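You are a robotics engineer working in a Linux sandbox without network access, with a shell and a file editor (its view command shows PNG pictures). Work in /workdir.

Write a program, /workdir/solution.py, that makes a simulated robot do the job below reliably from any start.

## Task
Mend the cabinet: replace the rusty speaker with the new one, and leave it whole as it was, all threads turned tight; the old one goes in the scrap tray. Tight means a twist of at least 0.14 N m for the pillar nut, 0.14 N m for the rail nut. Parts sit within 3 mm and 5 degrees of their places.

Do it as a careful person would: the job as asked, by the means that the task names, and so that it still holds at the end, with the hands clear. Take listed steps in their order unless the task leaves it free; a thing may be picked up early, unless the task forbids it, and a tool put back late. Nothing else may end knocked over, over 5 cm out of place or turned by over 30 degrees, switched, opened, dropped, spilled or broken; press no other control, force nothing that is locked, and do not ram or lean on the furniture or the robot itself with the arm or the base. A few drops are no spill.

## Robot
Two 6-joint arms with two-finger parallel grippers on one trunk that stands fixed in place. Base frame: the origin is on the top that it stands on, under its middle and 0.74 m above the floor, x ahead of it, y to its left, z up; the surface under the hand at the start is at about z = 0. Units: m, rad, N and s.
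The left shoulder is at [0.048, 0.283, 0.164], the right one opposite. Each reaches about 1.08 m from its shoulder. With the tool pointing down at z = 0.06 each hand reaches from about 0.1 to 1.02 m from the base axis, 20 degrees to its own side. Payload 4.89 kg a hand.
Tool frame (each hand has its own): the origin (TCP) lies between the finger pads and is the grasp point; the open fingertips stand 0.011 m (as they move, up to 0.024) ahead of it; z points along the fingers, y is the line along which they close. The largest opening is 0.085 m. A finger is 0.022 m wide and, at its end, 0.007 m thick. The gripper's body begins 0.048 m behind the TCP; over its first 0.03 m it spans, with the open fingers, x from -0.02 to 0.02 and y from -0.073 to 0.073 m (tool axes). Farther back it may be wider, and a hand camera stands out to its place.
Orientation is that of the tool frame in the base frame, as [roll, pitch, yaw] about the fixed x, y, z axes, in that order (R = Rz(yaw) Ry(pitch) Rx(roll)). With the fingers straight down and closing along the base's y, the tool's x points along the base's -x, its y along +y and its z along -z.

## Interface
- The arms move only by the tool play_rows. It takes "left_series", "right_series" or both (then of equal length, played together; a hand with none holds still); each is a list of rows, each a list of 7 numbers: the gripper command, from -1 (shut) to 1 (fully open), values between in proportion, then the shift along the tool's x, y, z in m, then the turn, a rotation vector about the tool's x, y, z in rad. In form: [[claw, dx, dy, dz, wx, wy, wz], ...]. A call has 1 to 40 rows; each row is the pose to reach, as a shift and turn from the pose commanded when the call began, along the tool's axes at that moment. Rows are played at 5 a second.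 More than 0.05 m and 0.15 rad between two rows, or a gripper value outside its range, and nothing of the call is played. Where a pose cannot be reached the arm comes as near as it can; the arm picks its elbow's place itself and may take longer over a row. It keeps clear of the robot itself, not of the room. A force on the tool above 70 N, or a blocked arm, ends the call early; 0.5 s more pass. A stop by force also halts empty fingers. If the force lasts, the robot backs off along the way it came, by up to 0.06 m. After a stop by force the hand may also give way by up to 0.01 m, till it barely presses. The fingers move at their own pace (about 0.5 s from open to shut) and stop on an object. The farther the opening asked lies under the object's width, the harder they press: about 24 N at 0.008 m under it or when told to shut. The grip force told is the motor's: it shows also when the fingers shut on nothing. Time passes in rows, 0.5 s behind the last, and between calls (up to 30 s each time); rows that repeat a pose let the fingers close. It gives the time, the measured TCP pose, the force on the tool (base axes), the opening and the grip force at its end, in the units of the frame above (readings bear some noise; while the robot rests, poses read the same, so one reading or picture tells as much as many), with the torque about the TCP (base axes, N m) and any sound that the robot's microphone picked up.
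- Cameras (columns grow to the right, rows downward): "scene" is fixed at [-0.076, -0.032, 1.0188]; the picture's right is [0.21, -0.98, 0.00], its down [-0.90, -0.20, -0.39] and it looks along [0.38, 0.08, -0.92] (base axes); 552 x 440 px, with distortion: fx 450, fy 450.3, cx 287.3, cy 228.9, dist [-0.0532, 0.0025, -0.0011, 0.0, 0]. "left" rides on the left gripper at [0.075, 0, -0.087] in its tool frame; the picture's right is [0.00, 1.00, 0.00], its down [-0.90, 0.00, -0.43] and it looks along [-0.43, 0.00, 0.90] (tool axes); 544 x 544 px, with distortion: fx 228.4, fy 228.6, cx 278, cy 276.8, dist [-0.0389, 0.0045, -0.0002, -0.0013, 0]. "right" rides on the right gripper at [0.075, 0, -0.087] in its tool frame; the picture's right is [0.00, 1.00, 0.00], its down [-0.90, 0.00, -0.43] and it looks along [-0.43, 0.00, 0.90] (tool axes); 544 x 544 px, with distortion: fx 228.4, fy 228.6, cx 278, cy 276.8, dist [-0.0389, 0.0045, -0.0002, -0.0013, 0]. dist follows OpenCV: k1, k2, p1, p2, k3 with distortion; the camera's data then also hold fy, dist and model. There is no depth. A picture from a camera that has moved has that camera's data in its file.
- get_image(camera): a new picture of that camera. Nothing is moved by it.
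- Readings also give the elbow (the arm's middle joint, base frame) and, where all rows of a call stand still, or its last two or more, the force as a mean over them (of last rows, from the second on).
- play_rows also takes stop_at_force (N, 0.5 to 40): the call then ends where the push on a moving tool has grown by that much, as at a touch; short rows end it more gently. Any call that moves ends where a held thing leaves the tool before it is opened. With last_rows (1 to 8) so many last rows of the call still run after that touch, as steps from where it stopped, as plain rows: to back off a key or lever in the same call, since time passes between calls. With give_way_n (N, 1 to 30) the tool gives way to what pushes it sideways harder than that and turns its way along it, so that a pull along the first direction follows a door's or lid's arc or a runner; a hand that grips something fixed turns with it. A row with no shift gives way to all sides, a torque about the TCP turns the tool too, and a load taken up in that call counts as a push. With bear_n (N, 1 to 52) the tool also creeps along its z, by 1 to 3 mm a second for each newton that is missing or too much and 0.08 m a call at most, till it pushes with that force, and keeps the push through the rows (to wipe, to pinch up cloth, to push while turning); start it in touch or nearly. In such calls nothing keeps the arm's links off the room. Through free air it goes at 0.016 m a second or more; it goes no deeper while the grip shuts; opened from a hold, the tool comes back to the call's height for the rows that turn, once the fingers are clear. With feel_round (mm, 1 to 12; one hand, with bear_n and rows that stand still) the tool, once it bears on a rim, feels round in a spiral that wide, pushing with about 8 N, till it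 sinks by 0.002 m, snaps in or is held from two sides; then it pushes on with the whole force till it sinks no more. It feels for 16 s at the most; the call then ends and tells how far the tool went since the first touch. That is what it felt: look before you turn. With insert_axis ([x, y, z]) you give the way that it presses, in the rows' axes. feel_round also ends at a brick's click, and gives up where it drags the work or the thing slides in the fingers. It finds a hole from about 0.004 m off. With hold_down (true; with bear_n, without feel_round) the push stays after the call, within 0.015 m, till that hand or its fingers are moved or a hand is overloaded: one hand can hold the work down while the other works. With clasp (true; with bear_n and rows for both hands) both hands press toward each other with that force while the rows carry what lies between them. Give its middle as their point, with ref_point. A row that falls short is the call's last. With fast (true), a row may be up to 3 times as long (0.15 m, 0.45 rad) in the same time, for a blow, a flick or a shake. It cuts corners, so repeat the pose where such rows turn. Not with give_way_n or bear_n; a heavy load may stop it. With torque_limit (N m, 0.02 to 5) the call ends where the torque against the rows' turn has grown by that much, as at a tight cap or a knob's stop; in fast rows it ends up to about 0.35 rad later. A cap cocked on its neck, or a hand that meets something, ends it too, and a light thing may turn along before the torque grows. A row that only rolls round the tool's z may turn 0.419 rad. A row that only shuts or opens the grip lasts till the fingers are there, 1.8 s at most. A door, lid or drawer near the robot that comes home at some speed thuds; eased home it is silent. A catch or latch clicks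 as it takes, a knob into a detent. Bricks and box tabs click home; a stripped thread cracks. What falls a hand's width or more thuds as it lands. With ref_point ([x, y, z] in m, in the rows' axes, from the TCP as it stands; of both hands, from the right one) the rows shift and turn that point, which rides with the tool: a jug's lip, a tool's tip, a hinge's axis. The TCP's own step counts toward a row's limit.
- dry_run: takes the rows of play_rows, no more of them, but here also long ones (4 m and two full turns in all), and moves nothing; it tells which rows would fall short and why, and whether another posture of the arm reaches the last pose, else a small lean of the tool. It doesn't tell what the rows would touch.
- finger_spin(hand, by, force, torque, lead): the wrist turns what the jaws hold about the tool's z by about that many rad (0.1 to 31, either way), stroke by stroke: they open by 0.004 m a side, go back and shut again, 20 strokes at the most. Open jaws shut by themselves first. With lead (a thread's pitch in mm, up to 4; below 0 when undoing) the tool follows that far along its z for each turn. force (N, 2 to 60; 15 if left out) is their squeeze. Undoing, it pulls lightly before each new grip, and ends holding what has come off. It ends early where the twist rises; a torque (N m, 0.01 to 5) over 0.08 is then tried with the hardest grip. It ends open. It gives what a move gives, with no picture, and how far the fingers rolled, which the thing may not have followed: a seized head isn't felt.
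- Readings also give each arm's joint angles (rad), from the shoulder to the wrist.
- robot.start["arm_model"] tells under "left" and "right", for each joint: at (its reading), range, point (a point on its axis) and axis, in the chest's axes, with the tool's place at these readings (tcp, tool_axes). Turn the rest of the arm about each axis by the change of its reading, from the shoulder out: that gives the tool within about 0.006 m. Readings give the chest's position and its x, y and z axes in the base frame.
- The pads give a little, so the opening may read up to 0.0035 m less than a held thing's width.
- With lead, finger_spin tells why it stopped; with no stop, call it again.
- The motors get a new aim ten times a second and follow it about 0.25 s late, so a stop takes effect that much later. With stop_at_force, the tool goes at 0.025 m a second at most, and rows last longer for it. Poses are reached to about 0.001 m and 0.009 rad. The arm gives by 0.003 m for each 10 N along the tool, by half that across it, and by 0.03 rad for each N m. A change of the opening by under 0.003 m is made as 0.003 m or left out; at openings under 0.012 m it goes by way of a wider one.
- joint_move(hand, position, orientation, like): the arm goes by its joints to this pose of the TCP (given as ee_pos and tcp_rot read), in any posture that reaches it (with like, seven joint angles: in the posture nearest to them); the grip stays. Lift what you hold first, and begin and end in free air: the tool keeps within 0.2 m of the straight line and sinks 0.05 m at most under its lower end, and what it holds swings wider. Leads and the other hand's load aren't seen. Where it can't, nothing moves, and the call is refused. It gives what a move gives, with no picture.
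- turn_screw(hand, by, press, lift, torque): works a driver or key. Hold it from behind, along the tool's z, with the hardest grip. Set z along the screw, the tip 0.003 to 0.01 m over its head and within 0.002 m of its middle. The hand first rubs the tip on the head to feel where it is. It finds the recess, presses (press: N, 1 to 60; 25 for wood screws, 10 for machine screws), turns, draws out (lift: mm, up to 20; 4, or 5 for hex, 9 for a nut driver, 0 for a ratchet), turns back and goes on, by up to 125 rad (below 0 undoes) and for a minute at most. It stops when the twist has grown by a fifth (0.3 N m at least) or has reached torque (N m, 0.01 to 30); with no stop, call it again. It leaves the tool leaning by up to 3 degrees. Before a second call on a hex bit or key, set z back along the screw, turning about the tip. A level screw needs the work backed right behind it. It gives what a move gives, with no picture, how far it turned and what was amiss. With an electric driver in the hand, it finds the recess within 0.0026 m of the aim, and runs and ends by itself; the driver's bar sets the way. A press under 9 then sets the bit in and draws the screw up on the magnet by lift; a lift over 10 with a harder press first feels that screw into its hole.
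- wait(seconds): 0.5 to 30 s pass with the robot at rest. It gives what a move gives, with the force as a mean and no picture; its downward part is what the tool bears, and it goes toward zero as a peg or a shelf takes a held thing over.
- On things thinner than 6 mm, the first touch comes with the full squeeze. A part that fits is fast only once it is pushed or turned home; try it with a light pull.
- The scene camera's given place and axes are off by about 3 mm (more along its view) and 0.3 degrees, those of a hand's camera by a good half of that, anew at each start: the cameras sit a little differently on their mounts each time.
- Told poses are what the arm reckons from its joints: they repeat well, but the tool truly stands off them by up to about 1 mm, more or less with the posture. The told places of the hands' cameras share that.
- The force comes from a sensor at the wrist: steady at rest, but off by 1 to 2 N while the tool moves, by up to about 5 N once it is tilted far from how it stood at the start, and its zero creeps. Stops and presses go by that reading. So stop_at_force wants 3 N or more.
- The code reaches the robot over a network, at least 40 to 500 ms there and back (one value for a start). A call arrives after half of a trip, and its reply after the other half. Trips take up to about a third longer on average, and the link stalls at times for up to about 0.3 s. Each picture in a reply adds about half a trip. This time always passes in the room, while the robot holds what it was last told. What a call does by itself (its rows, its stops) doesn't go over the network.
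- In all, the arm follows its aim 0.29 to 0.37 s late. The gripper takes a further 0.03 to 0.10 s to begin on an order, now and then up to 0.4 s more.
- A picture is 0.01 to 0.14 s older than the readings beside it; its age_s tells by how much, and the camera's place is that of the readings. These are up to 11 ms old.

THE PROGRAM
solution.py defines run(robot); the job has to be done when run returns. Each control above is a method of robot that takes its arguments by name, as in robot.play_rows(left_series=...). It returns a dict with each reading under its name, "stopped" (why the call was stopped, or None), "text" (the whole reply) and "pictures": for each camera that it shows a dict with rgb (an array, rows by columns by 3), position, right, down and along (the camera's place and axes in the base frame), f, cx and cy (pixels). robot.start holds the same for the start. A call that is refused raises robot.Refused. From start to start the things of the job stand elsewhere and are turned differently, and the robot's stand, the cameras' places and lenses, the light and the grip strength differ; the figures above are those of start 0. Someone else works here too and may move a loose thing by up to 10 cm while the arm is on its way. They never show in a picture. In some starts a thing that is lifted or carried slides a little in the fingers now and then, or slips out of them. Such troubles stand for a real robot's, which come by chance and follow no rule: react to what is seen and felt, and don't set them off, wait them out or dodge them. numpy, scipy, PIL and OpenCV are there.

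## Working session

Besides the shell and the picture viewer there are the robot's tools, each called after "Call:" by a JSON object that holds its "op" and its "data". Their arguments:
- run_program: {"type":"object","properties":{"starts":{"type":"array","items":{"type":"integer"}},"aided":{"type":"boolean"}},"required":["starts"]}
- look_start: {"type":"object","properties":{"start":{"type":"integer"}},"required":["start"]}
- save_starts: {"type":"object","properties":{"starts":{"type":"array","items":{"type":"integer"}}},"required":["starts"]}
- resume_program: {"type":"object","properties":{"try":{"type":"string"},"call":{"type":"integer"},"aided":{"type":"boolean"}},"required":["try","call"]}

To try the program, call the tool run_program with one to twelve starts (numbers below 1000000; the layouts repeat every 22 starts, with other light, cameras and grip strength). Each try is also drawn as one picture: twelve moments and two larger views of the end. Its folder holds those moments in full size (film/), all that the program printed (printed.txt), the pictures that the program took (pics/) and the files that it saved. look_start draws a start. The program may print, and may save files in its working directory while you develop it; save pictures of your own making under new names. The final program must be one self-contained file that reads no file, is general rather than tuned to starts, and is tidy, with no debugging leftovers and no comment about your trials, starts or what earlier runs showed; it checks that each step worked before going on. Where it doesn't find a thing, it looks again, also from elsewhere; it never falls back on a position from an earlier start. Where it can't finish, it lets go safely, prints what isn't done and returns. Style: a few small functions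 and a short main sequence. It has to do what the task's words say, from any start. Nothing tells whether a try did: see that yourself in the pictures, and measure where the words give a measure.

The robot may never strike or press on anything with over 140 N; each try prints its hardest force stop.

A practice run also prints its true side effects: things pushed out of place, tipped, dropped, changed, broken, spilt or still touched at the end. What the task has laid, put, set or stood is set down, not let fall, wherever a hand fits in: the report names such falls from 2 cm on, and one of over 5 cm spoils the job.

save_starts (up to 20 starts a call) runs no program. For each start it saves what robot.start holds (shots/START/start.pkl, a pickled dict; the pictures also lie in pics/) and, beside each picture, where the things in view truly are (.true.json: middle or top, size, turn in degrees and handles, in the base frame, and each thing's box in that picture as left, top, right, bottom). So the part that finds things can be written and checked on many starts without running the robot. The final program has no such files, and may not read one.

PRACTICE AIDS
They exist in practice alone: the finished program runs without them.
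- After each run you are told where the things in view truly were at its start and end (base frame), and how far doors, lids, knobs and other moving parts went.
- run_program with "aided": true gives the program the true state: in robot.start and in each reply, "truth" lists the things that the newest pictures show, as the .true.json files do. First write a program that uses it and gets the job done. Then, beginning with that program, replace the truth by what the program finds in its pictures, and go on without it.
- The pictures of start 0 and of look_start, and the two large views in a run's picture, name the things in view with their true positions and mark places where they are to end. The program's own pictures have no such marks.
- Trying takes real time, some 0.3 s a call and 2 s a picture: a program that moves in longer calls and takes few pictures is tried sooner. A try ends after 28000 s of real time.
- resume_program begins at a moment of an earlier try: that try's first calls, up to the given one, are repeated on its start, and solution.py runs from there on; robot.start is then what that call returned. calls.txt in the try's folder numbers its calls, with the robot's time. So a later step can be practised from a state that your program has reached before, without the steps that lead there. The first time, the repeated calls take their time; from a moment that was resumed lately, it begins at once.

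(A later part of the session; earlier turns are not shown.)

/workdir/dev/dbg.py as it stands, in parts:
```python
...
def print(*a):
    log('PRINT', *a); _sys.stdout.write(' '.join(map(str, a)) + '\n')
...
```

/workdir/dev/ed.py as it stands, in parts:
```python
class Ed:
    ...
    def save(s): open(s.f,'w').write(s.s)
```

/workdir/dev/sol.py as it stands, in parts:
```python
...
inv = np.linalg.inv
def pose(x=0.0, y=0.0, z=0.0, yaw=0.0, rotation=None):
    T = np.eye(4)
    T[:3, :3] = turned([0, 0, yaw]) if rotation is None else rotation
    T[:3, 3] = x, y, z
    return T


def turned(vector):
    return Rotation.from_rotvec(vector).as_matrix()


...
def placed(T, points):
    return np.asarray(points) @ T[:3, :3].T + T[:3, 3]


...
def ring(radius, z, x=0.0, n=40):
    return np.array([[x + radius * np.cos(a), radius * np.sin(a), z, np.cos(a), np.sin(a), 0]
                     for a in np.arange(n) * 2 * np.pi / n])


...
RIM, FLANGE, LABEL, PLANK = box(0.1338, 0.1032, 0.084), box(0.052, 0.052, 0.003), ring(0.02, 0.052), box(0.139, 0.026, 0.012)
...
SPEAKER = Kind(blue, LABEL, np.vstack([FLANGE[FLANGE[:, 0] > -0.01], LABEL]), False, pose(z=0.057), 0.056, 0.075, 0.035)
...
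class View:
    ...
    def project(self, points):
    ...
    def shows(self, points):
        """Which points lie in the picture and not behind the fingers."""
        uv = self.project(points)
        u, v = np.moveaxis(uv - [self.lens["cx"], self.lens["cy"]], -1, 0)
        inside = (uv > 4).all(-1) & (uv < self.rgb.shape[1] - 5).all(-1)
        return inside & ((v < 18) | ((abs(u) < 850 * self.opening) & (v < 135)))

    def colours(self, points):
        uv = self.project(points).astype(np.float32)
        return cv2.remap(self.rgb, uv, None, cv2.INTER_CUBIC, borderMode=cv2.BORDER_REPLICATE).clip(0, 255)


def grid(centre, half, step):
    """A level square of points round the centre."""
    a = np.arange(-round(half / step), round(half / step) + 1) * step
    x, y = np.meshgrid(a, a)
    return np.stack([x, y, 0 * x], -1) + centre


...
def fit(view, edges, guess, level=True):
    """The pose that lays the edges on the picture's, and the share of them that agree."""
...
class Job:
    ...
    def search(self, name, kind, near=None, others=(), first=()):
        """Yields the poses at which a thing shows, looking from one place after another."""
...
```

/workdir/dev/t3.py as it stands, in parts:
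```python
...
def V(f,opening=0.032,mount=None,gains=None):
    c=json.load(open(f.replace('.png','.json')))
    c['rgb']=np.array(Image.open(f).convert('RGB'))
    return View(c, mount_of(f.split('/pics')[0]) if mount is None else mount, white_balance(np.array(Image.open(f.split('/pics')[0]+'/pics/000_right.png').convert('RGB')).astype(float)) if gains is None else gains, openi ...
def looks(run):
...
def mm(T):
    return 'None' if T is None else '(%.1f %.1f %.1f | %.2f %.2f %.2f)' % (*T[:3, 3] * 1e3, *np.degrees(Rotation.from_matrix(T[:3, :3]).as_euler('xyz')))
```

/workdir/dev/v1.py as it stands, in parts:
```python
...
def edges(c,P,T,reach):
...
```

Call:
{"op": "resume_program", "data": {"try": "012_start51", "call": 295, "aided": true}}

```text
start 51: the program ran to its end; ended at 968 s after 99 calls; force stops 0; side effects: none; picture: runs/013_start51/film.png
truly, at the start (base frame, m): practice cabinet middle [0.213, -0.043, 0.054], turned -85.0 degrees; new speaker middle [0.071, 0.224, 0.026], turned -101.0 degrees; back rail middle [0.201, -0.044, 0.09], turned -85.0 degrees; pillar nut middle [0.156, -0.006, 0.05], turned -85.0 degrees; pillar nut middle [0.239, 0.001, 0.05], turned -85.0 degrees; pillar nut middle [0.162, -0.09, 0.05], turned -85.0 degrees; pillar nut middle [0.246, -0.083, 0.05], turned -85.0 degrees; rail nut middle [0.19, 0.084, 0.104], turned -85.0 degrees; rail nut middle [0.211, -0.173, 0.104], turned -85.0 degrees; rusty speaker middle [0.201, -0.044, 0.042], turned -85.0 degrees; scrap tray top [0.243, 0.25, 0.004], turned -90.0 degrees; leaflet middle [0.512, -0.081, 0.133], turned -84.0 degrees
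truly, at the end (base frame, m): practice cabinet middle [0.211, -0.046, 0.054], turned -86.0 degrees; new speaker middle [0.199, -0.047, 0.042], turned -86.0 degrees; back rail middle [0.482, -0.475, 0.006], turned -46.0 degrees; pillar nut middle [0.243, -0.086, 0.05], turned -43.0 degrees; rail nut middle [0.307, -0.306, 0.009], turned -36.0 degrees; rail nut middle [0.299, -0.259, 0.009], turned -14.0 degrees; rusty speaker middle [0.244, 0.248, 0.03], turned -90.0 degrees; leaflet middle [0.512, -0.081, 0.133], turned -84.0 degrees; scrap tray middle [0.243, 0.25, 0.014], turned -90.0 degrees
start [-22.0] hand 160
at [-22.0] hand 160
loosened [24.0] hand -66
shut slow [-42.0] hand -146
at [-42.0] hand -146
loosened [2.0] hand -86
13 slow [-35.0] hand -123
at [-35.0] hand -123
loosened [10.0] hand -79
2 rad/s [-37.0] hand -172
at [-37.0] hand -172
loosened [8.0] hand -81
2 rad/s shut [-44.0] hand -175
at [-44.0] hand -175
loosened [1.0] hand -88
0.29, 0.23, -1.07]
right_ft_torque: [-0.04, 0.02, 0.02]
right_width: 0.0331
right_gripper_force: 0.1
right_joint angles: [0.71, -0.079, 0.0, 2.379, 2.299, 1.571, -1.182]
right_elbow: [0.03, -0.437, 0.5881]
chest position: [0.0, 0.0001, 0.1638]
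chest axes: [[1.0, 0.0, 0.0], [0.0, 1.0, 0.0], [0.0, 0.0, 1.0]]
fingers rolled: 0.14
strokes: 2
stopped: the twist at the wrist rose to the torque asked for
spin [-27.0] hand -72
at [-27.0] hand -72
loosened [18.0] hand -71
0.25 rad/s shut [-43.0] hand 177
```

```bash
cd /workdir && grep -v "    =" runs/013_start51/log.txt | cut -c1-190 | sed -n 1,60p; grep -A3 -B3 finger_spin runs/013_start51/log.txt | cut -c1-300; grep "force.*60" runs/013_start51/log.txt | cut -c1-400
```

```text
1 yaw.grip.play t809 [244.9,-83.8,84.7] q-3.50 F [-0.2,0.3,-1.0] T [-0.03,0.03,-0.01] w32.4 g0   
2 yaw.look.picture LOOK practice [212,-44,54] y-86 t0; new spea [200,-46,42] y-85 t0; back rai [482,-475,6] y-46 t0; pillar n [328,-440,31] y-36 t0; pillar n [334,-484,31] y-35 t0; pillar n 
PRINT start [-22.0] hand 160
3 yaw.grip.play t811 [244.9,-83.8,84.7] q-3.50 F [0.3,0.2,-1.0] T [-0.04,0.02,0.0] w32.4 g0   
4 yaw.look.picture LOOK 
PRINT at [-22.0] hand 160
5 reset.roll.play t813 [245.0,-83.8,84.6] q-1.96 F [0.7,0.9,-1.0] T [-0.11,0.09,-0.01] w32.4 g0   
6 reset.grip.play t816 [245.0,-84.2,84.8] q-1.96 F [0.7,0.0,-0.6] T [-0.05,0.08,-0.01] w22.1 g24   
7 reset.play t817 [245.0,-84.2,84.8] q-1.16 F [0.5,0.3,-0.7] T [-0.04,0.11,-0.02] w22.1 g24   
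8 yaw.grip.play t819 [245.0,-84.2,84.8] q-1.16 F [0.4,0.1,-0.9] T [-0.02,0.05,-0.01] w32.0 g0   
9 yaw.look.picture LOOK new spea [200,-46,42] y-86 t0; pillar n [245,-84,50] y24 t0
PRINT loosened [24.0] hand -66
10 reset.roll.play t820 [245.0,-84.2,84.8] q-1.15 F [0.6,0.3,-0.6] T [-0.03,0.1,-0.01] w32.0 g0   
11 grip.play t822 [244.9,-84.2,84.9] q-1.15 F [0.5,0.4,-0.2] T [-0.07,0.06,0.0] w22.1 g24   
12 play t824 [244.9,-84.2,84.9] q-1.25 F [0.2,0.6,-0.8] T [-0.1,0.05,0.01] w22.1 g24   
13 play t825 [244.9,-84.2,84.9] q-1.35 F [0.8,0.2,-0.3] T [-0.01,0.12,0.03] w22.1 g24   
14 play t827 [244.9,-84.2,84.9] q-1.45 F [0.2,0.1,-0.8] T [0.03,-0.01,0.04] w22.1 g24   
15 play t828 [244.9,-84.2,84.9] q-1.55 F [0.3,0.2,-0.7] T [-0.01,0.02,0.06] w22.1 g24   
16 play t830 [245.0,-84.2,84.9] q-1.65 F [0.6,0.5,-1.0] T [-0.04,0.06,0.04] w22.1 g23   
17 play t832 [245.0,-84.2,84.9] q-1.75 F [0.4,0.4,-0.2] T [-0.09,0.06,0.06] w22.1 g24   
18 play t833 [245.0,-84.2,84.8] q-1.85 F [0.5,0.3,-0.5] T [-0.06,0.01,0.08] w22.1 g24   
19 play t835 [245.0,-84.2,84.8] q-1.95 F [0.7,0.0,-0.6] T [-0.06,0.05,0.15] w22.1 g24   
20 play t836 [245.0,-84.1,84.8] q-2.04 F [0.9,0.6,-0.6] T [-0.03,0.1,0.2] w22.1 g24   
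21 play t838 [245.0,-84.1,84.8] q-2.15 F [0.6,0.3,-0.4] T [0.07,0.07,0.18] w22.1 g24   
22 play t840 [245.1,-84.1,84.8] q-2.24 F [0.8,0.2,-0.8] T [-0.05,0.04,0.27] w22.3 g24   
23 play t841 [245.1,-84.0,84.8] q-2.34 F [0.8,-0.0,-0.5] T [-0.08,-0.04,0.33] w22.3 g24   
24 play t843 [245.2,-84.1,84.8] q-2.44 F [1.0,0.0,-0.7] T [-0.06,0.09,0.25] w22.8 g24   
25 play t844 [245.2,-84.1,84.7] q-2.54 F [0.4,-0.1,-0.7] T [-0.03,0.04,0.18] w23.7 g24   
26 yaw.grip.play t846 [245.2,-84.1,84.7] q-2.55 F [0.2,0.1,-0.9] T [0.01,0.0,0.0] w32.4 g0   
27 yaw.look.picture LOOK pillar n [245,-84,50] y-42 t0
PRINT shut slow [-42.0] hand -146
28 yaw.grip.play t848 [245.2,-84.1,84.7] q-2.55 F [0.1,0.1,-0.9] T [-0.04,-0.01,-0.01] w32.4 g0   
29 yaw.look.picture LOOK 
PRINT at [-42.0] hand -146
30 reset.roll.play t850 [245.2,-84.1,84.6] q-2.30 F [0.6,0.2,-0.8] T [-0.02,0.08,0.0] w32.4 g0   
31 reset.grip.play t852 [245.1,-84.1,84.7] q-2.30 F [0.4,0.5,-0.0] T [-0.08,0.15,-0.04] w22.1 g23   
32 reset.play t853 [244.9,-84.0,84.7] q-1.51 F [-0.1,0.6,-0.7] T [-0.07,0.04,-0.05] w22.1 g24   
33 yaw.grip.play t855 [244.9,-84.0,84.7] q-1.50 F [0.3,0.5,-1.0] T [-0.09,0.04,-0.01] w32.0 g0   
34 yaw.look.picture LOOK pillar n [244,-84,50] y2 t0
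PRINT loosened [2.0] hand -86
35 reset.roll.play t857 [244.9,-84.0,84.6] q-0.75 F [0.6,0.2,-0.5] T [-0.01,0.1,0.01] w32.0 g0   
36 grip.play t859 [244.7,-84.2,84.7] q-0.75 F [-0.2,-0.4,-0.4] T [-0.02,0.08,0.0] w22.1 g19   
37 play t860 [244.7,-84.2,84.7] q-0.84 F [0.3,0.0,-0.7] T [0.0,0.08,0.02] w22.1 g19   
38 play t862 [244.7,-84.2,84.6] q-0.94 F [0.9,0.1,-0.4] T [0.0,0.14,0.07] w22.1 g19   
39 play t864 [244.7,-84.2,84.6] q-1.04 F [0.4,-0.1,-0.6] T [0.02,0.02,0.08] w22.1 g19   
40 play t865 [244.7,-84.1,84.6] q-1.15 F [0.3,0.6,-0.8] T [-0.05,0.02,0.1] w22.1 g19   
41 play t867 [244.7,-84.1,84.6] q-1.24 F [0.6,0.8,-0.7] T [-0.15,0.01,0.14] w22.1 g19   
42 play t869 [244.7,-84.0,84.6] q-1.34 F [0.5,0.7,-0.7] T [-0.03,0.1,0.11] w22.3 g19   
43 play t870 [244.8,-83.9,84.6] q-1.44 F [0.9,0.6,-0.5] T [0.02,0.09,0.17] w22.3 g20   
44 play t872 [244.8,-83.8,84.6] q-1.54 F [0.6,0.4,-0.7] T [-0.02,0.0,0.17] w23.2 g21   
45 play t873 [244.9,-83.8,84.5] q-1.64 F [0.6,0.5,-0.7] T [-0.03,0.03,0.13] w23.7 g22   
46 play t875 [244.9,-83.7,84.5] q-1.74 F [0.7,0.2,-0.9] T [-0.05,0.02,0.12] w23.7 g22   
47 play t877 [245.0,-83.7,84.4] q-1.84 F [0.6,0.4,-1.1] T [-0.09,0.0,0.11] w23.7 g22   
48 play t878 [245.1,-83.7,84.4] q-1.95 F [0.7,0.2,-0.9] T [-0.05,0.1,0.05] w23.7 g21   
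49 play t880 [245.1,-83.7,84.4] q-2.05 F [0.6,0.5,-0.8] T [-0.07,0.05,0.01] w22.8 g20   
50 play t882 [245.2,-83.8,84.4] q-2.15 F [0.7,0.1,-0.7] T [-0.03,0.07,0.02] w22.3 g19   
51 yaw.grip.play t883 [245.2,-83.8,84.4] q-2.15 F [0.4,0.1,-0.9] T [0.01,0.05,-0.01] w32.4 g0   
52 yaw.look.picture LOOK practice [212,-45,54] y-86 t0; pillar n [244,-84,50] y-35 t0
PRINT 13 slow [-35.0] hand -123
53 yaw.grip.play t885 [245.2,-83.8,84.4] q-2.15 F [0.3,0.2,-0.9] T [-0.02,0.05,0.0] w32.4 g0   
85  t943 [244.0,-84.7,84.1] q-1.25 F [0.3,0.2,-1.1] T [-0.04,0.02,0.02] w33.1 g0 {'hand': 'right', 'by': 3, 'force': 60, 'torque': 0.25} the twist at the wrist rose to the torque asked  ['fingers rolled: 0.14', 'strokes: 2']
```

```bash
cd /workdir && sed -n '/^22[0-9] /,/^330 /p' runs/012_start59/log.txt | grep -v "= agree\|= fit\|= refine\|= settle" | cut -c1-210 | sed -n '8,125p'
```

```text
225 touch.go.play t586 [242.9,250.1,61.3] q-1.57 F [0.0,-0.4,-1.5] T [-0.08,0.06,-0.01] w56.1 g32 {'stop_at_force': 4} STOP6: the force on the tool changed by as much  
226 let_go.grip.play t587 [242.8,250.1,61.3] q-1.57 F [0.0,0.7,0.2] T [-0.14,0.01,-0.02] w75.3 g0   
227 rise.go.play t588 [242.7,250.1,119.8] q-1.57 F [-0.3,0.8,0.0] T [-0.13,-0.04,-0.02] w75.3 g0   
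228 set_down.look.picture LOOK rusty sp [243,250,30] y-90 t0
    = stands_at True
229 rise.go.play t590 [243.5,249.6,200.8] q-1.57 F [0.0,0.6,0.1] T [-0.08,0.0,-0.02] w75.3 g0   
230 travel.go.play t593 [282.1,-30.9,318.9] q-3.14 F [-0.3,0.8,0.2] T [-0.11,-0.04,-0.03] w75.3 g0   
231 search.look.picture LOOK 
    = find (20.9 206.5 0.0 | 0.00 -0.00 -87.38)
232 travel.go.play t597 [20.4,207.2,200.6] q-1.52 F [-0.2,0.5,1.7] T [-0.06,-0.03,-0.01] w75.3 g0   
233 travel.go.play t598 [20.5,207.6,110.6] q-1.52 F [0.1,-0.1,0.5] T [0.03,0.02,-0.01] w75.3 g0   
234 pick_up.look.picture LOOK 
    = find (29.3 207.2 -0.0 | -0.00 -0.00 -87.09)
235 pick_up.go.play t599 [29.5,207.3,76.7] q-1.53 F [0.2,1.0,0.9] T [-0.13,0.03,0.0] w75.3 g0   
236 pick_up.go.play t601 [29.5,207.3,56.7] q-1.53 F [0.1,0.4,0.8] T [-0.04,0.01,0.01] w75.3 g0 {'stop_at_force': 8}  
237 hold.grip.play t602 [29.5,207.3,57.0] q-1.52 F [-0.1,0.7,2.0] T [-0.17,0.53,0.2] w56.1 g32   
238 lift.go.play t604 [29.6,207.0,81.7] q-1.53 F [0.3,0.7,-4.3] T [-0.1,0.04,-0.03] w56.1 g32 {'stop_at_force': 15}  
239 move.put_in.play t606 [29.6,207.0,81.6] q-1.53 F [0.3,0.7,-4.2] T [-0.09,0.07,-0.02] w56.1 g32   
240 rise.go.play t607 [29.6,206.7,200.0] q-1.52 F [0.0,0.3,-3.5] T [-0.03,0.0,-0.01] w56.1 g32   
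241 travel.go.play t609 [203.0,-31.9,199.6] q-1.69 F [-0.4,1.4,-3.7] T [-0.2,-0.06,-0.01] w56.1 g32   
242 find_cabinet.look.picture LOOK new spea [203,-32,169] y-97 t0
    = in_hand (0.1 0.0 -56.6 | 0.12 -0.15 0.10)
243 line_up.go.play t611 [203.5,-30.9,95.7] q-1.70 F [-0.4,0.4,-2.9] T [-0.02,-0.03,0.0] w56.1 g32   
244 line_up.look.picture LOOK new spea [203,-31,64] y-97 t0
    = in_hand (0.2 -0.5 -56.4 | -0.44 -0.10 0.00)
245 line_up.go.play t613 [203.7,-31.0,95.2] q-1.69 F [-0.3,0.6,-3.0] T [-0.08,-0.03,-0.01] w56.1 g32   
246 line_up.look.picture LOOK new spea [204,-31,64] y-97 t1
    = in_hand (0.1 -0.4 -56.7 | -0.34 -0.19 0.05)
247 line_up.go.play t614 [203.4,-30.9,96.1] q-1.69 F [-0.5,0.6,-3.2] T [-0.09,-0.06,-0.01] w56.1 g32   
248 line_up.look.picture LOOK new spea [203,-31,65] y-97 t1
    = in_hand (0.1 -0.3 -56.7 | -0.28 -0.14 0.21)
249 line_up.go.play t616 [203.1,-32.0,95.7] q-1.70 F [-0.1,1.2,-3.5] T [-0.17,-0.01,-0.03] w56.1 g32   
250 line_up.look.picture LOOK new spea [203,-32,65] y-97 t0
    = in_hand (-2.2 0.9 -58.0 | 0.96 1.23 -2.50)
251 touch.go.play t619 [204.3,-31.7,87.8] q-1.66 F [-0.4,1.1,-2.2] T [-0.13,-0.1,-0.02] w56.1 g32 {'stop_at_force': 4} STOP5: the force on the tool changed by as much  
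252 put_in.put_over_studs.play t632 [203.5,-31.4,72.4] q-1.69 F [-0.2,0.5,1.8] T [-0.03,-0.14,-0.08] w56.1 g32 {'bear_n': 6, 'feel_round': 3} STOP2: it sank and bears again, or is held from  ['t tool went since
253 put_over_studs.look.picture LOOK new spea [203,-32,42] y-97 t0
    = in_hand (-2.1 1.8 -57.0 | 2.19 1.79 -3.50)
254 lift.go.play t634 [203.3,-31.8,97.3] q-1.69 F [-0.3,0.6,-4.2] T [-0.08,-0.03,-0.01] w56.1 g32 {'stop_at_force': 15}  
255 rise.go.play t636 [203.0,-31.8,200.0] q-1.69 F [-0.5,1.2,-3.8] T [-0.16,-0.09,-0.02] w56.1 g32   
256 travel.go.play t637 [203.2,-31.5,199.7] q-1.70 F [-0.3,0.7,-4.0] T [-0.1,-0.04,-0.02] w56.1 g31   
257 find_cabinet.look.picture LOOK new spea [203,-32,169] y-97 t1
    = in_hand (-0.3 0.5 -56.0 | 0.86 0.64 -0.43)
258 line_up.go.play t639 [203.3,-31.3,94.6] q-1.69 F [-0.5,0.6,-3.1] T [-0.1,-0.07,0.0] w56.1 g32   
259 line_up.look.picture LOOK new spea [203,-32,64] y-97 t0
    = in_hand (-0.3 0.2 -56.0 | 0.41 0.71 -0.46)
260 line_up.go.play t641 [204.7,-30.7,94.4] q-1.69 F [-0.8,0.7,-3.6] T [-0.1,-0.12,0.01] w56.1 g32   
261 line_up.look.picture LOOK new spea [204,-31,64] y-97 t0
    = in_hand (-0.3 0.0 -55.9 | 0.20 0.76 -0.45)
262 touch.go.play t643 [203.8,-30.5,82.3] q-1.69 F [0.2,0.5,-3.6] T [-0.06,0.03,0.01] w56.1 g32 {'stop_at_force': 4}  
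263 put_over_studs.look.picture LOOK new spea [204,-31,52] y-97 t0
    = in_hand (-2.4 1.4 -57.2 | 1.68 1.97 -2.90)
264 lift.go.play t646 [203.8,-30.5,106.7] q-1.69 F [0.5,0.6,-4.1] T [-0.07,0.08,0.0] w56.1 g32 {'stop_at_force': 15}  
265 rise.go.play t647 [203.9,-30.2,199.8] q-1.69 F [-0.3,0.4,-4.2] T [-0.04,-0.03,-0.03] w56.1 g32   
266 travel.go.play t648 [203.8,-30.4,200.4] q-1.69 F [0.3,0.6,-4.0] T [-0.08,0.02,0.0] w56.1 g32   
267 find_cabinet.look.picture LOOK new spea [204,-31,170] y-97 t1
    = in_hand (-0.3 0.5 -56.1 | 0.77 0.53 -0.31)
268 line_up.go.play t650 [203.6,-31.6,94.8] q-1.69 F [-0.3,0.7,-3.0] T [-0.12,-0.06,0.01] w56.1 g32   
269 line_up.look.picture LOOK 
    = in_hand (-0.2 0.2 -56.1 | 0.42 0.45 -0.33)
270 line_up.go.play t651 [203.9,-30.6,94.3] q-1.69 F [0.1,0.5,-3.0] T [-0.07,-0.01,0.0] w56.1 g32   
271 line_up.look.picture LOOK 
    = in_hand (-0.1 -0.1 -55.8 | 0.08 0.54 -0.41)
272 touch.go.play t654 [203.8,-30.6,81.7] q-1.69 F [0.4,0.5,-3.0] T [-0.08,0.06,0.0] w56.1 g32 {'stop_at_force': 4}  
273 put_over_studs.look.picture LOOK new spea [204,-31,52] y-97 t1
    = in_hand (-2.3 1.3 -57.2 | 1.63 1.85 -2.76)
274 lift.go.play t656 [203.9,-31.4,106.6] q-1.69 F [0.0,0.8,-3.2] T [-0.09,-0.01,-0.02] w56.1 g31 {'stop_at_force': 15}  
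275 rise.go.play t658 [203.8,-30.9,199.6] q-1.69 F [-0.1,1.0,-4.1] T [-0.15,-0.02,-0.02] w56.1 g32   
276 travel.go.play t660 [30.2,207.7,198.7] q-1.48 F [0.4,0.3,-2.9] T [-0.02,0.05,0.0] w56.1 g32   
277 set_down.look.picture LOOK new spea [30,206,168] y-85 t2
    = in_hand (-0.4 0.2 -56.0 | 0.52 0.81 -0.30)
278 set_down.go.play t662 [29.8,208.5,68.6] q-1.52 F [-0.4,0.2,-3.3] T [-0.02,-0.05,0.0] w56.1 g32   
279 touch.go.play t664 [29.7,208.2,56.6] q-1.52 F [0.1,-0.6,-1.1] T [0.0,0.11,0.05] w56.1 g32 {'stop_at_force': 4} STOP7: the force on the tool changed by as much  
280 let_go.grip.play t665 [29.6,208.2,56.6] q-1.52 F [-0.2,0.2,0.4] T [-0.05,-0.08,0.0] w75.3 g0   
281 rise.go.play t666 [29.5,207.8,119.6] q-1.52 F [0.0,0.3,-0.3] T [-0.03,0.01,-0.03] w75.6 g0   
282 set_down.look.picture LOOK new spea [30,207,26] y-87 t0
    = stands_at True
PRINT the new speaker doesn't go onto its studs
283 let_go.grip.play t667 [29.5,207.8,119.5] q-1.52 F [-0.0,0.3,-0.1] T [-0.03,-0.01,-0.03] w75.6 g0   
284 rise.go.play t668 [29.7,208.0,199.9] q-1.52 F [-0.4,0.3,0.3] T [-0.04,-0.06,0.0] w75.6 g0   
285 travel.go.play t669 [29.7,207.5,240.3] q-1.52 F [-0.2,0.2,0.2] T [-0.02,-0.03,-0.05] w75.6 g0   
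286 search.look.picture LOOK 
    = find (29.6 207.6 -0.0 | 0.00 -0.00 -87.19)
287 travel.go.play t671 [29.7,208.3,200.1] q-1.52 F [0.1,0.4,0.4] T [-0.05,0.0,0.0] w75.6 g0   
288 travel.go.play t672 [29.3,208.4,109.4] q-1.52 F [-0.1,0.5,0.9] T [-0.05,-0.02,-0.01] w75.3 g0   
289 pick_up.look.picture LOOK new spea [56,207,27] y-88 t0
    = find None
290 rise.go.play t673 [29.1,208.0,200.6] q-1.52 F [0.0,0.4,0.5] T [-0.04,0.01,-0.02] w75.6 g0   
291 travel.go.play t676 [280.1,-28.7,321.6] q-3.14 F [0.7,0.9,0.5] T [-0.13,0.1,-0.02] w75.6 g0   
292 search.look.picture LOOK new spea [104,208,26] y-90 t0
    = find (113.9 207.2 -0.0 | 0.00 0.00 -89.85)
293 travel.go.play t680 [112.5,207.3,199.0] q-1.57 F [0.4,0.2,0.4] T [-0.06,0.08,-0.01] w75.3 g0   
294 travel.go.play t681 [112.8,207.3,109.0] q-1.57 F [0.0,0.4,0.5] T [-0.03,-0.01,-0.01] w75.3 g0   
295 pick_up.look.picture LOOK 
    = find (104.6 208.2 -0.0 | 0.00 -0.00 -90.13)
296 pick_up.go.play t682 [104.7,208.4,77.2] q-1.58 F [0.3,0.7,0.8] T [-0.08,0.04,-0.01] w75.3 g0   
297 pick_up.go.play t684 [104.4,208.5,57.7] q-1.58 F [-0.4,0.5,1.1] T [-0.08,-0.06,-0.02] w75.3 g0 {'stop_at_force': 8}  
298 hold.grip.play t685 [104.3,208.4,57.8] q-1.57 F [-0.1,0.5,2.1] T [-0.14,-0.03,0.04] w56.1 g32   
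299 lift.go.play t687 [104.4,208.1,82.0] q-1.58 F [-0.1,0.8,-3.7] T [-0.12,-0.01,-0.02] w56.1 g32 {'stop_at_force': 15}  
300 move.put_in.play t688 [104.4,208.1,81.9] q-1.58 F [0.1,1.0,-3.8] T [-0.15,-0.03,-0.02] w56.1 g32   
301 rise.go.play t690 [104.3,207.6,200.1] q-1.58 F [0.1,0.7,-4.2] T [-0.07,0.02,-0.03] w56.1 g31   
302 travel.go.play t692 [203.2,-31.6,199.9] q-1.69 F [0.1,1.3,-4.1] T [-0.18,0.03,-0.02] w56.1 g32   
303 find_cabinet.look.picture LOOK 
    = in_hand (0.3 -0.2 -57.1 | -0.27 -0.32 -0.09)
304 line_up.go.play t694 [203.3,-30.8,95.9] q-1.70 F [0.0,0.9,-3.3] T [-0.11,0.0,0.0] w56.1 g32   
305 line_up.look.picture LOOK 
    = in_hand (-0.0 -0.7 -57.2 | -0.75 -0.14 0.39)
306 line_up.go.play t695 [203.9,-31.5,95.6] q-1.70 F [-0.3,0.7,-3.4] T [-0.09,-0.03,0.0] w56.1 g32   
307 line_up.look.picture LOOK new spea [204,-32,64] y-97 t0
    = in_hand (-2.1 0.5 -58.3 | 0.48 1.18 -2.37)
308 line_up.go.play t697 [202.6,-31.9,97.5] q-1.65 F [-0.2,1.0,-3.4] T [-0.13,-0.04,0.0] w56.1 g32   
309 line_up.look.picture LOOK new spea [202,-33,66] y-94 t2
    = in_hand (-2.1 0.5 -58.3 | 0.42 1.20 -2.24)
310 line_up.go.play t699 [204.0,-32.3,97.1] q-1.65 F [-0.2,0.8,-3.2] T [-0.1,-0.03,0.0] w56.1 g31   
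311 line_up.look.picture LOOK new spea [203,-33,66] y-95 t2
    = in_hand (0.0 -0.6 -57.2 | -0.73 -0.25 0.34)
312 touch.go.play t701 [203.4,-31.2,82.3] q-1.69 F [0.2,0.6,-3.3] T [-0.08,0.02,-0.02] w56.1 g32 {'stop_at_force': 4}  
313 put_over_studs.look.picture LOOK new spea [204,-31,51] y-97 t1
```

```bash
cd /workdir && cat > dev/t7.py <<'E'
from t3 import *
run='/workdir/runs/012_start59'
ls={l[1].split()[0]:l for l in looks(run)}
out=[]
for n in ('261','263'):
    f,l,fol,w=ls[n]; v=V(f,w); print(f,fol)
    guess=v.hand@inv(SPEAKER.grasp)
    nudges = [pose()] + [T for a in (-1, 1) for T in (pose(0.005 * a), pose(yaw=0.1 * a), pose(rotation=turned([0, 0.1 * a, 0])))]
    fits = [fit(v, SPEAKER.edges, pose(z=z) @ guess @ nudge, level=False) for z in [0, 0.004, -0.004, -0.008, -0.012] for nudge in nudges]
    fits.sort(key=lambda f:-f[1]*v.shows(placed(f[0],SPEAKER.edges[:,:3])).sum())
    for T,a in fits[:8]: print(mm(inv(v.hand)@T),round(a,2),v.shows(placed(T,SPEAKER.edges[:,:3])).sum())
    im=cv2.resize(v.rgb.clip(0,255).astype(np.uint8),None,fx=3,fy=3,interpolation=cv2.INTER_CUBIC)
    for T,c in ((fits[0][0],(0,255,0)),(guess,(255,0,255))):
        P=placed(T,SPEAKER.edges[:,:3])
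        for u in v.project(P)[v.shows(P)]: cv2.circle(im,tuple((u*3+1).astype(int).tolist()),2,c,-1)
    out.append(im[120*3:440*3,130*3:430*3])
Image.fromarray(np.hstack(out)).save('/workdir/tmp/a.png')
E
cd dev && python3 t7.py
```

```text
/workdir/runs/012_start59/pics/306_right.png ['    = settle (204.2 -31.2 38.5 | -0.50 0.19 -97.03)', '    = agree [0.83, 0.82, 0.81, 0.61, 0.58]', '    = in_hand (-0.3 0.0 -55.9 | 0.20 0.76 -0.45)']
(-2.6 1.5 -57.2 | 1.76 2.26 -3.28) 0.83 89
(-0.2 0.0 -55.9 | 0.20 0.66 -0.48) 0.82 90
(-0.3 0.0 -56.0 | 0.22 0.65 -0.44) 0.82 90
(-0.3 0.0 -56.0 | 0.26 0.63 -0.45) 0.82 90
(-0.3 0.0 -55.9 | 0.20 0.76 -0.46) 0.81 90
(-0.3 0.0 -55.9 | 0.20 0.75 -0.48) 0.81 90
(-0.3 -0.0 -55.8 | 0.18 0.77 -0.44) 0.81 90
(-0.3 -0.0 -55.8 | 0.15 0.79 -0.45) 0.81 90
/workdir/runs/012_start59/pics/308_right.png ['    = settle (205.5 -29.4 24.9 | 1.49 1.20 -99.48)', '    = agree [0.84, 0.83, 0.78, 0.74, 0.64]', '    = in_hand (-2.4 1.4 -57.2 | 1.68 1.97 -2.90)']
(-2.4 1.3 -57.2 | 1.60 1.93 -2.84) 0.84 89
(-2.3 1.4 -57.2 | 1.65 1.94 -2.86) 0.82 89
(-0.1 -0.0 -55.9 | 0.22 0.53 -0.35) 0.78 90
(-0.1 0.0 -56.0 | 0.23 0.44 -0.35) 0.78 90
(-0.2 0.0 -56.0 | 0.24 0.52 -0.29) 0.78 90
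(-0.1 -0.0 -55.9 | 0.19 0.54 -0.35) 0.78 90
(-0.1 -0.0 -55.8 | 0.19 0.55 -0.36) 0.78 90
(-0.1 -0.0 -55.9 | 0.20 0.55 -0.31) 0.78 90
```

View /workdir/tmp/a.png

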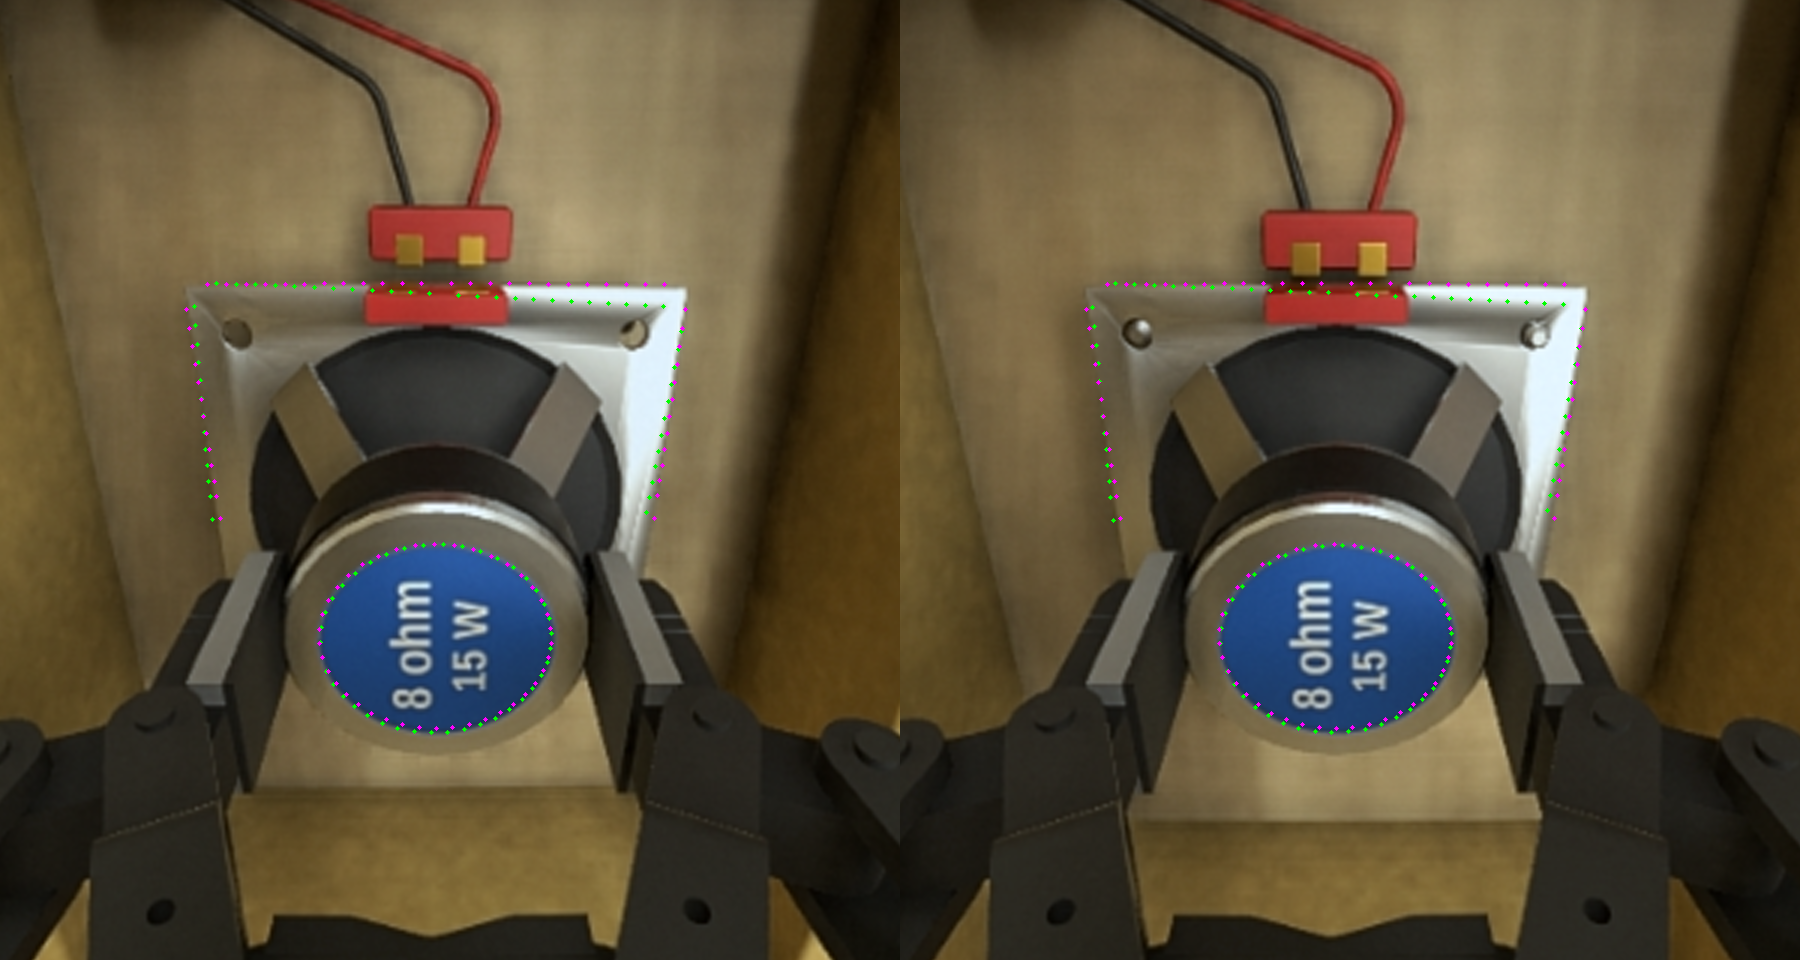

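```bash
cd /workdir && cat > dev/t7.py <<'E'
from t3 import *
import sol
from multiprocessing import Pool
def hole(r,y): return ring(r,0.003,0.042,12)+[0,y,0,0,0,0]
base=SPEAKER.edges
variants={'base':base,'h28':np.vstack([base,hole(0.0028,0.042),hole(0.0028,-0.042)]),'h32':np.vstack([base,hole(0.0032,0.042),hole(0.0032,-0.042)])}
def job(run):
    out=[]
    for f,l,fol,w in looks(run):
        ih=[x for x in fol if '= in_hand' in x]
        if not ih or not 0.054<w<0.058: continue
        v=V(f,w)
        guess=v.hand@inv(SPEAKER.grasp)
        nudges = [pose()] + [T for a in (-1, 1) for T in (pose(0.005 * a), pose(yaw=0.1 * a), pose(rotation=turned([0, 0.1 * a, 0])))]
        s=run[-11:]+' '+l.split()[0]+' '+l.split()[1][:9]
        for k,E in variants.items():
            fits = [fit(v, E, pose(z=z) @ guess @ nudge, level=False) for z in [0, 0.004, -0.004, -0.008, -0.012] for nudge in nudges]
            fits=[(inv(v.hand)@T,a*v.shows(placed(T,E[:,:3])).sum(),a) for T,a in fits]
            fits.sort(key=lambda f:-f[1])
            B=fits[0]
            far=[f for f in fits if np.abs(placed(f[0],FLANGE[:,:3])-placed(B[0],FLANGE[:,:3])).max()>0.002]
            s+=' | %s %s a%.2f m%.2f'%(k,mm(B[0]),B[2],far[0][1]/B[1] if far else 0)
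        out.append(s)
    return out
if __name__=='__main__':
    with Pool(8) as p:
        R=p.map(job,sorted(glob.glob('/workdir/runs/012_*')+glob.glob('/workdir/runs/010_*')))
    L=[s for r in R for s in r]; open('/workdir/tmp/spk.txt','w').write('\n'.join(L))
    for k in variants:
        m=np.array([[float(x) for x in re.search(k+r' \(.*?\) a(\S+) m(\S+)',s).groups()] for s in L]); print(k,len(m),'agree',np.percentile(m[:,0],[0,5,50]),'margin',np.percentile(m[:,1],[50,90,97,100]))
E
cd dev && nproc && time python3 t7.py && grep start59 ../tmp/spk.txt | sed 's/ | base.*| h28/ h28/' | cut -c1-200 | head -30
```

```text
2
base 156 agree [0.8  0.83 0.9 ] margin [0.84 0.97 1.   1.  ]
h28 156 agree [0.75   0.7975 0.9   ] margin [0.73  0.885 0.93  0.98 ]
h32 156 agree [0.77 0.82 0.9 ] margin [0.74 0.88 0.91 0.94]
012_start59 222 scrap.loo h28 (1.0 -0.1 -56.5 | 0.05 -0.76 -0.48) a0.95 m0.75 | h32 (0.9 -0.1 -56.7 | 0.07 -0.74 -0.38) a0.95 m0.62
012_start59 223 set_down. h28 (1.0 -0.1 -56.6 | 0.07 -0.81 -0.47) a0.95 m0.61 | h32 (0.9 -0.1 -56.7 | 0.06 -0.72 -0.38) a0.95 m0.58
012_start59 242 find_cabi h28 (0.1 0.1 -56.7 | 0.16 -0.21 -0.06) a0.87 m0.80 | h32 (0.2 -0.1 -56.6 | 0.05 -0.20 0.08) a0.90 m0.68
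012_start59 244 line_up.l h28 (0.0 -0.2 -56.8 | -0.18 -0.21 0.06) a0.85 m0.87 | h32 (0.1 -0.2 -56.8 | -0.16 -0.27 0.06) a0.85 m0.86
012_start59 246 line_up.l h28 (0.0 -0.4 -56.6 | -0.34 -0.04 0.05) a0.82 m0.89 | h32 (0.1 -0.3 -56.8 | -0.24 -0.28 0.13) a0.84 m0.91
012_start59 248 line_up.l h28 (-0.0 -0.3 -56.8 | -0.21 -0.17 0.02) a0.86 m0.85 | h32 (0.1 -0.3 -56.8 | -0.27 -0.29 0.13) a0.85 m0.88
012_start59 250 line_up.l h28 (0.0 -0.3 -56.8 | -0.28 -0.19 0.03) a0.83 m0.85 | h32 (0.1 -0.2 -56.7 | -0.17 -0.24 0.13) a0.85 m0.82
012_start59 253 put_over_ h28 (-2.0 1.7 -56.9 | 2.02 1.86 -3.10) a0.76 m0.93 | h32 (-2.0 1.7 -56.8 | 2.08 1.91 -3.15) a0.78 m0.94
012_start59 257 find_cabi h28 (-0.2 0.5 -56.1 | 0.79 0.51 -0.50) a0.86 m0.70 | h32 (-0.3 0.5 -56.1 | 0.75 0.60 -0.42) a0.91 m0.69
012_start59 259 line_up.l h28 (-0.3 0.1 -56.1 | 0.39 0.61 -0.50) a0.83 m0.75 | h32 (-0.4 0.2 -56.0 | 0.45 0.77 -0.35) a0.83 m0.75
012_start59 261 line_up.l h28 (-0.4 0.2 -56.0 | 0.40 0.80 -0.50) a0.84 m0.72 | h32 (-0.3 0.2 -56.1 | 0.47 0.72 -0.37) a0.83 m0.77
012_start59 263 put_over_ h28 (-0.1 -0.0 -55.9 | 0.19 0.46 -0.40) a0.76 m0.93 | h32 (-0.2 0.0 -55.9 | 0.27 0.54 -0.28) a0.78 m0.91
012_start59 267 find_cabi h28 (-0.4 0.4 -56.2 | 0.64 0.61 -0.38) a0.90 m0.68 | h32 (-0.3 0.4 -56.3 | 0.68 0.45 -0.30) a0.94 m0.67
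012_start59 269 line_up.l h28 (-0.1 0.1 -56.0 | 0.34 0.49 -0.39) a0.82 m0.80 | h32 (-0.2 0.2 -56.0 | 0.42 0.50 -0.27) a0.84 m0.78
012_start59 271 line_up.l h28 (-0.1 0.1 -56.0 | 0.31 0.40 -0.40) a0.79 m0.90 | h32 (-0.2 0.2 -56.1 | 0.42 0.47 -0.31) a0.84 m0.80
012_start59 273 put_over_ h28 (-0.2 0.1 -56.1 | 0.37 0.43 -0.23) a0.81 m0.90 | h32 (-0.2 0.2 -56.1 | 0.41 0.52 -0.31) a0.85 m0.79
012_start59 277 set_down. h28 (-0.3 0.1 -55.9 | 0.41 0.78 -0.30) a0.90 m0.82 | h32 (-0.3 0.2 -56.0 | 0.48 0.77 -0.26) a0.90 m0.85
012_start59 303 find_cabi h28 (0.2 -0.3 -57.3 | -0.36 -0.35 -0.11) a0.89 m0.69 | h32 (0.2 -0.3 -57.3 | -0.35 -0.43 -0.06) a0.91 m0.70
012_start59 305 line_up.l h28 (-0.0 -0.6 -57.4 | -0.70 -0.27 0.24) a0.89 m0.88 | h32 (0.0 -0.7 -57.1 | -0.75 -0.15 0.31) a0.88 m0.87
012_start59 307 line_up.l h28 (0.0 -0.7 -57.2 | -0.78 -0.20 0.21) a0.84 m0.93 | h32 (0.1 -0.6 -57.4 | -0.73 -0.35 0.33) a0.88 m0.88
012_start59 309 line_up.l h28 (0.2 -0.8 -57.0 | -0.88 -0.26 0.15) a0.85 m0.91 | h32 (0.0 -0.7 -57.1 | -0.82 -0.15 0.28) a0.86 m0.88
012_start59 311 line_up.l h28 (0.1 -0.7 -57.2 | -0.80 -0.26 0.16) a0.86 m0.86 | h32 (0.0 -0.7 -57.2 | -0.80 -0.14 0.28) a0.87 m0.87
012_start59 313 put_over_ h28 (-0.3 -0.6 -57.3 | -0.65 0.20 0.14) a0.79 m0.98 | h32 (-0.3 -0.6 -57.4 | -0.69 0.16 0.12) a0.83 m0.92
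real	2m31.716s
user	4m29.260s
sys	0m3.718s
```

```bash
cd /workdir && cat > dev/t8.py <<'E'
from t3 import *
run='/workdir/runs/012_start59'
ls={l[1].split()[0]:l for l in looks(run)}
out=[]
for n,z in (('242',0.003),('242',0.012),('234',0.003),('234',0.012)):
    f,l,fol,w=ls[n]; v=V(f,w)
    T=v.hand@pose(0.0002,-0.0001,-0.0566) if n=='242' else pose(0.0293,0.2072,0,np.radians(-87.09))
    P=placed(T,grid(np.array([0,0,z]),0.06,0.00025))
    im=v.colours(P).astype(np.uint8).copy()
    for r in (0.04,0.045,0.05): cv2.circle(im,(240,240),int(r*4000),(0,255,0),1)
    out.append(im)
Image.fromarray(np.vstack([np.hstack(out[:2]),np.hstack(out[2:])])).resize((1440,1440),Image.BICUBIC).save('/workdir/tmp/a.png')
E
cd dev && python3 t8.py
```

```text
(no output)
```

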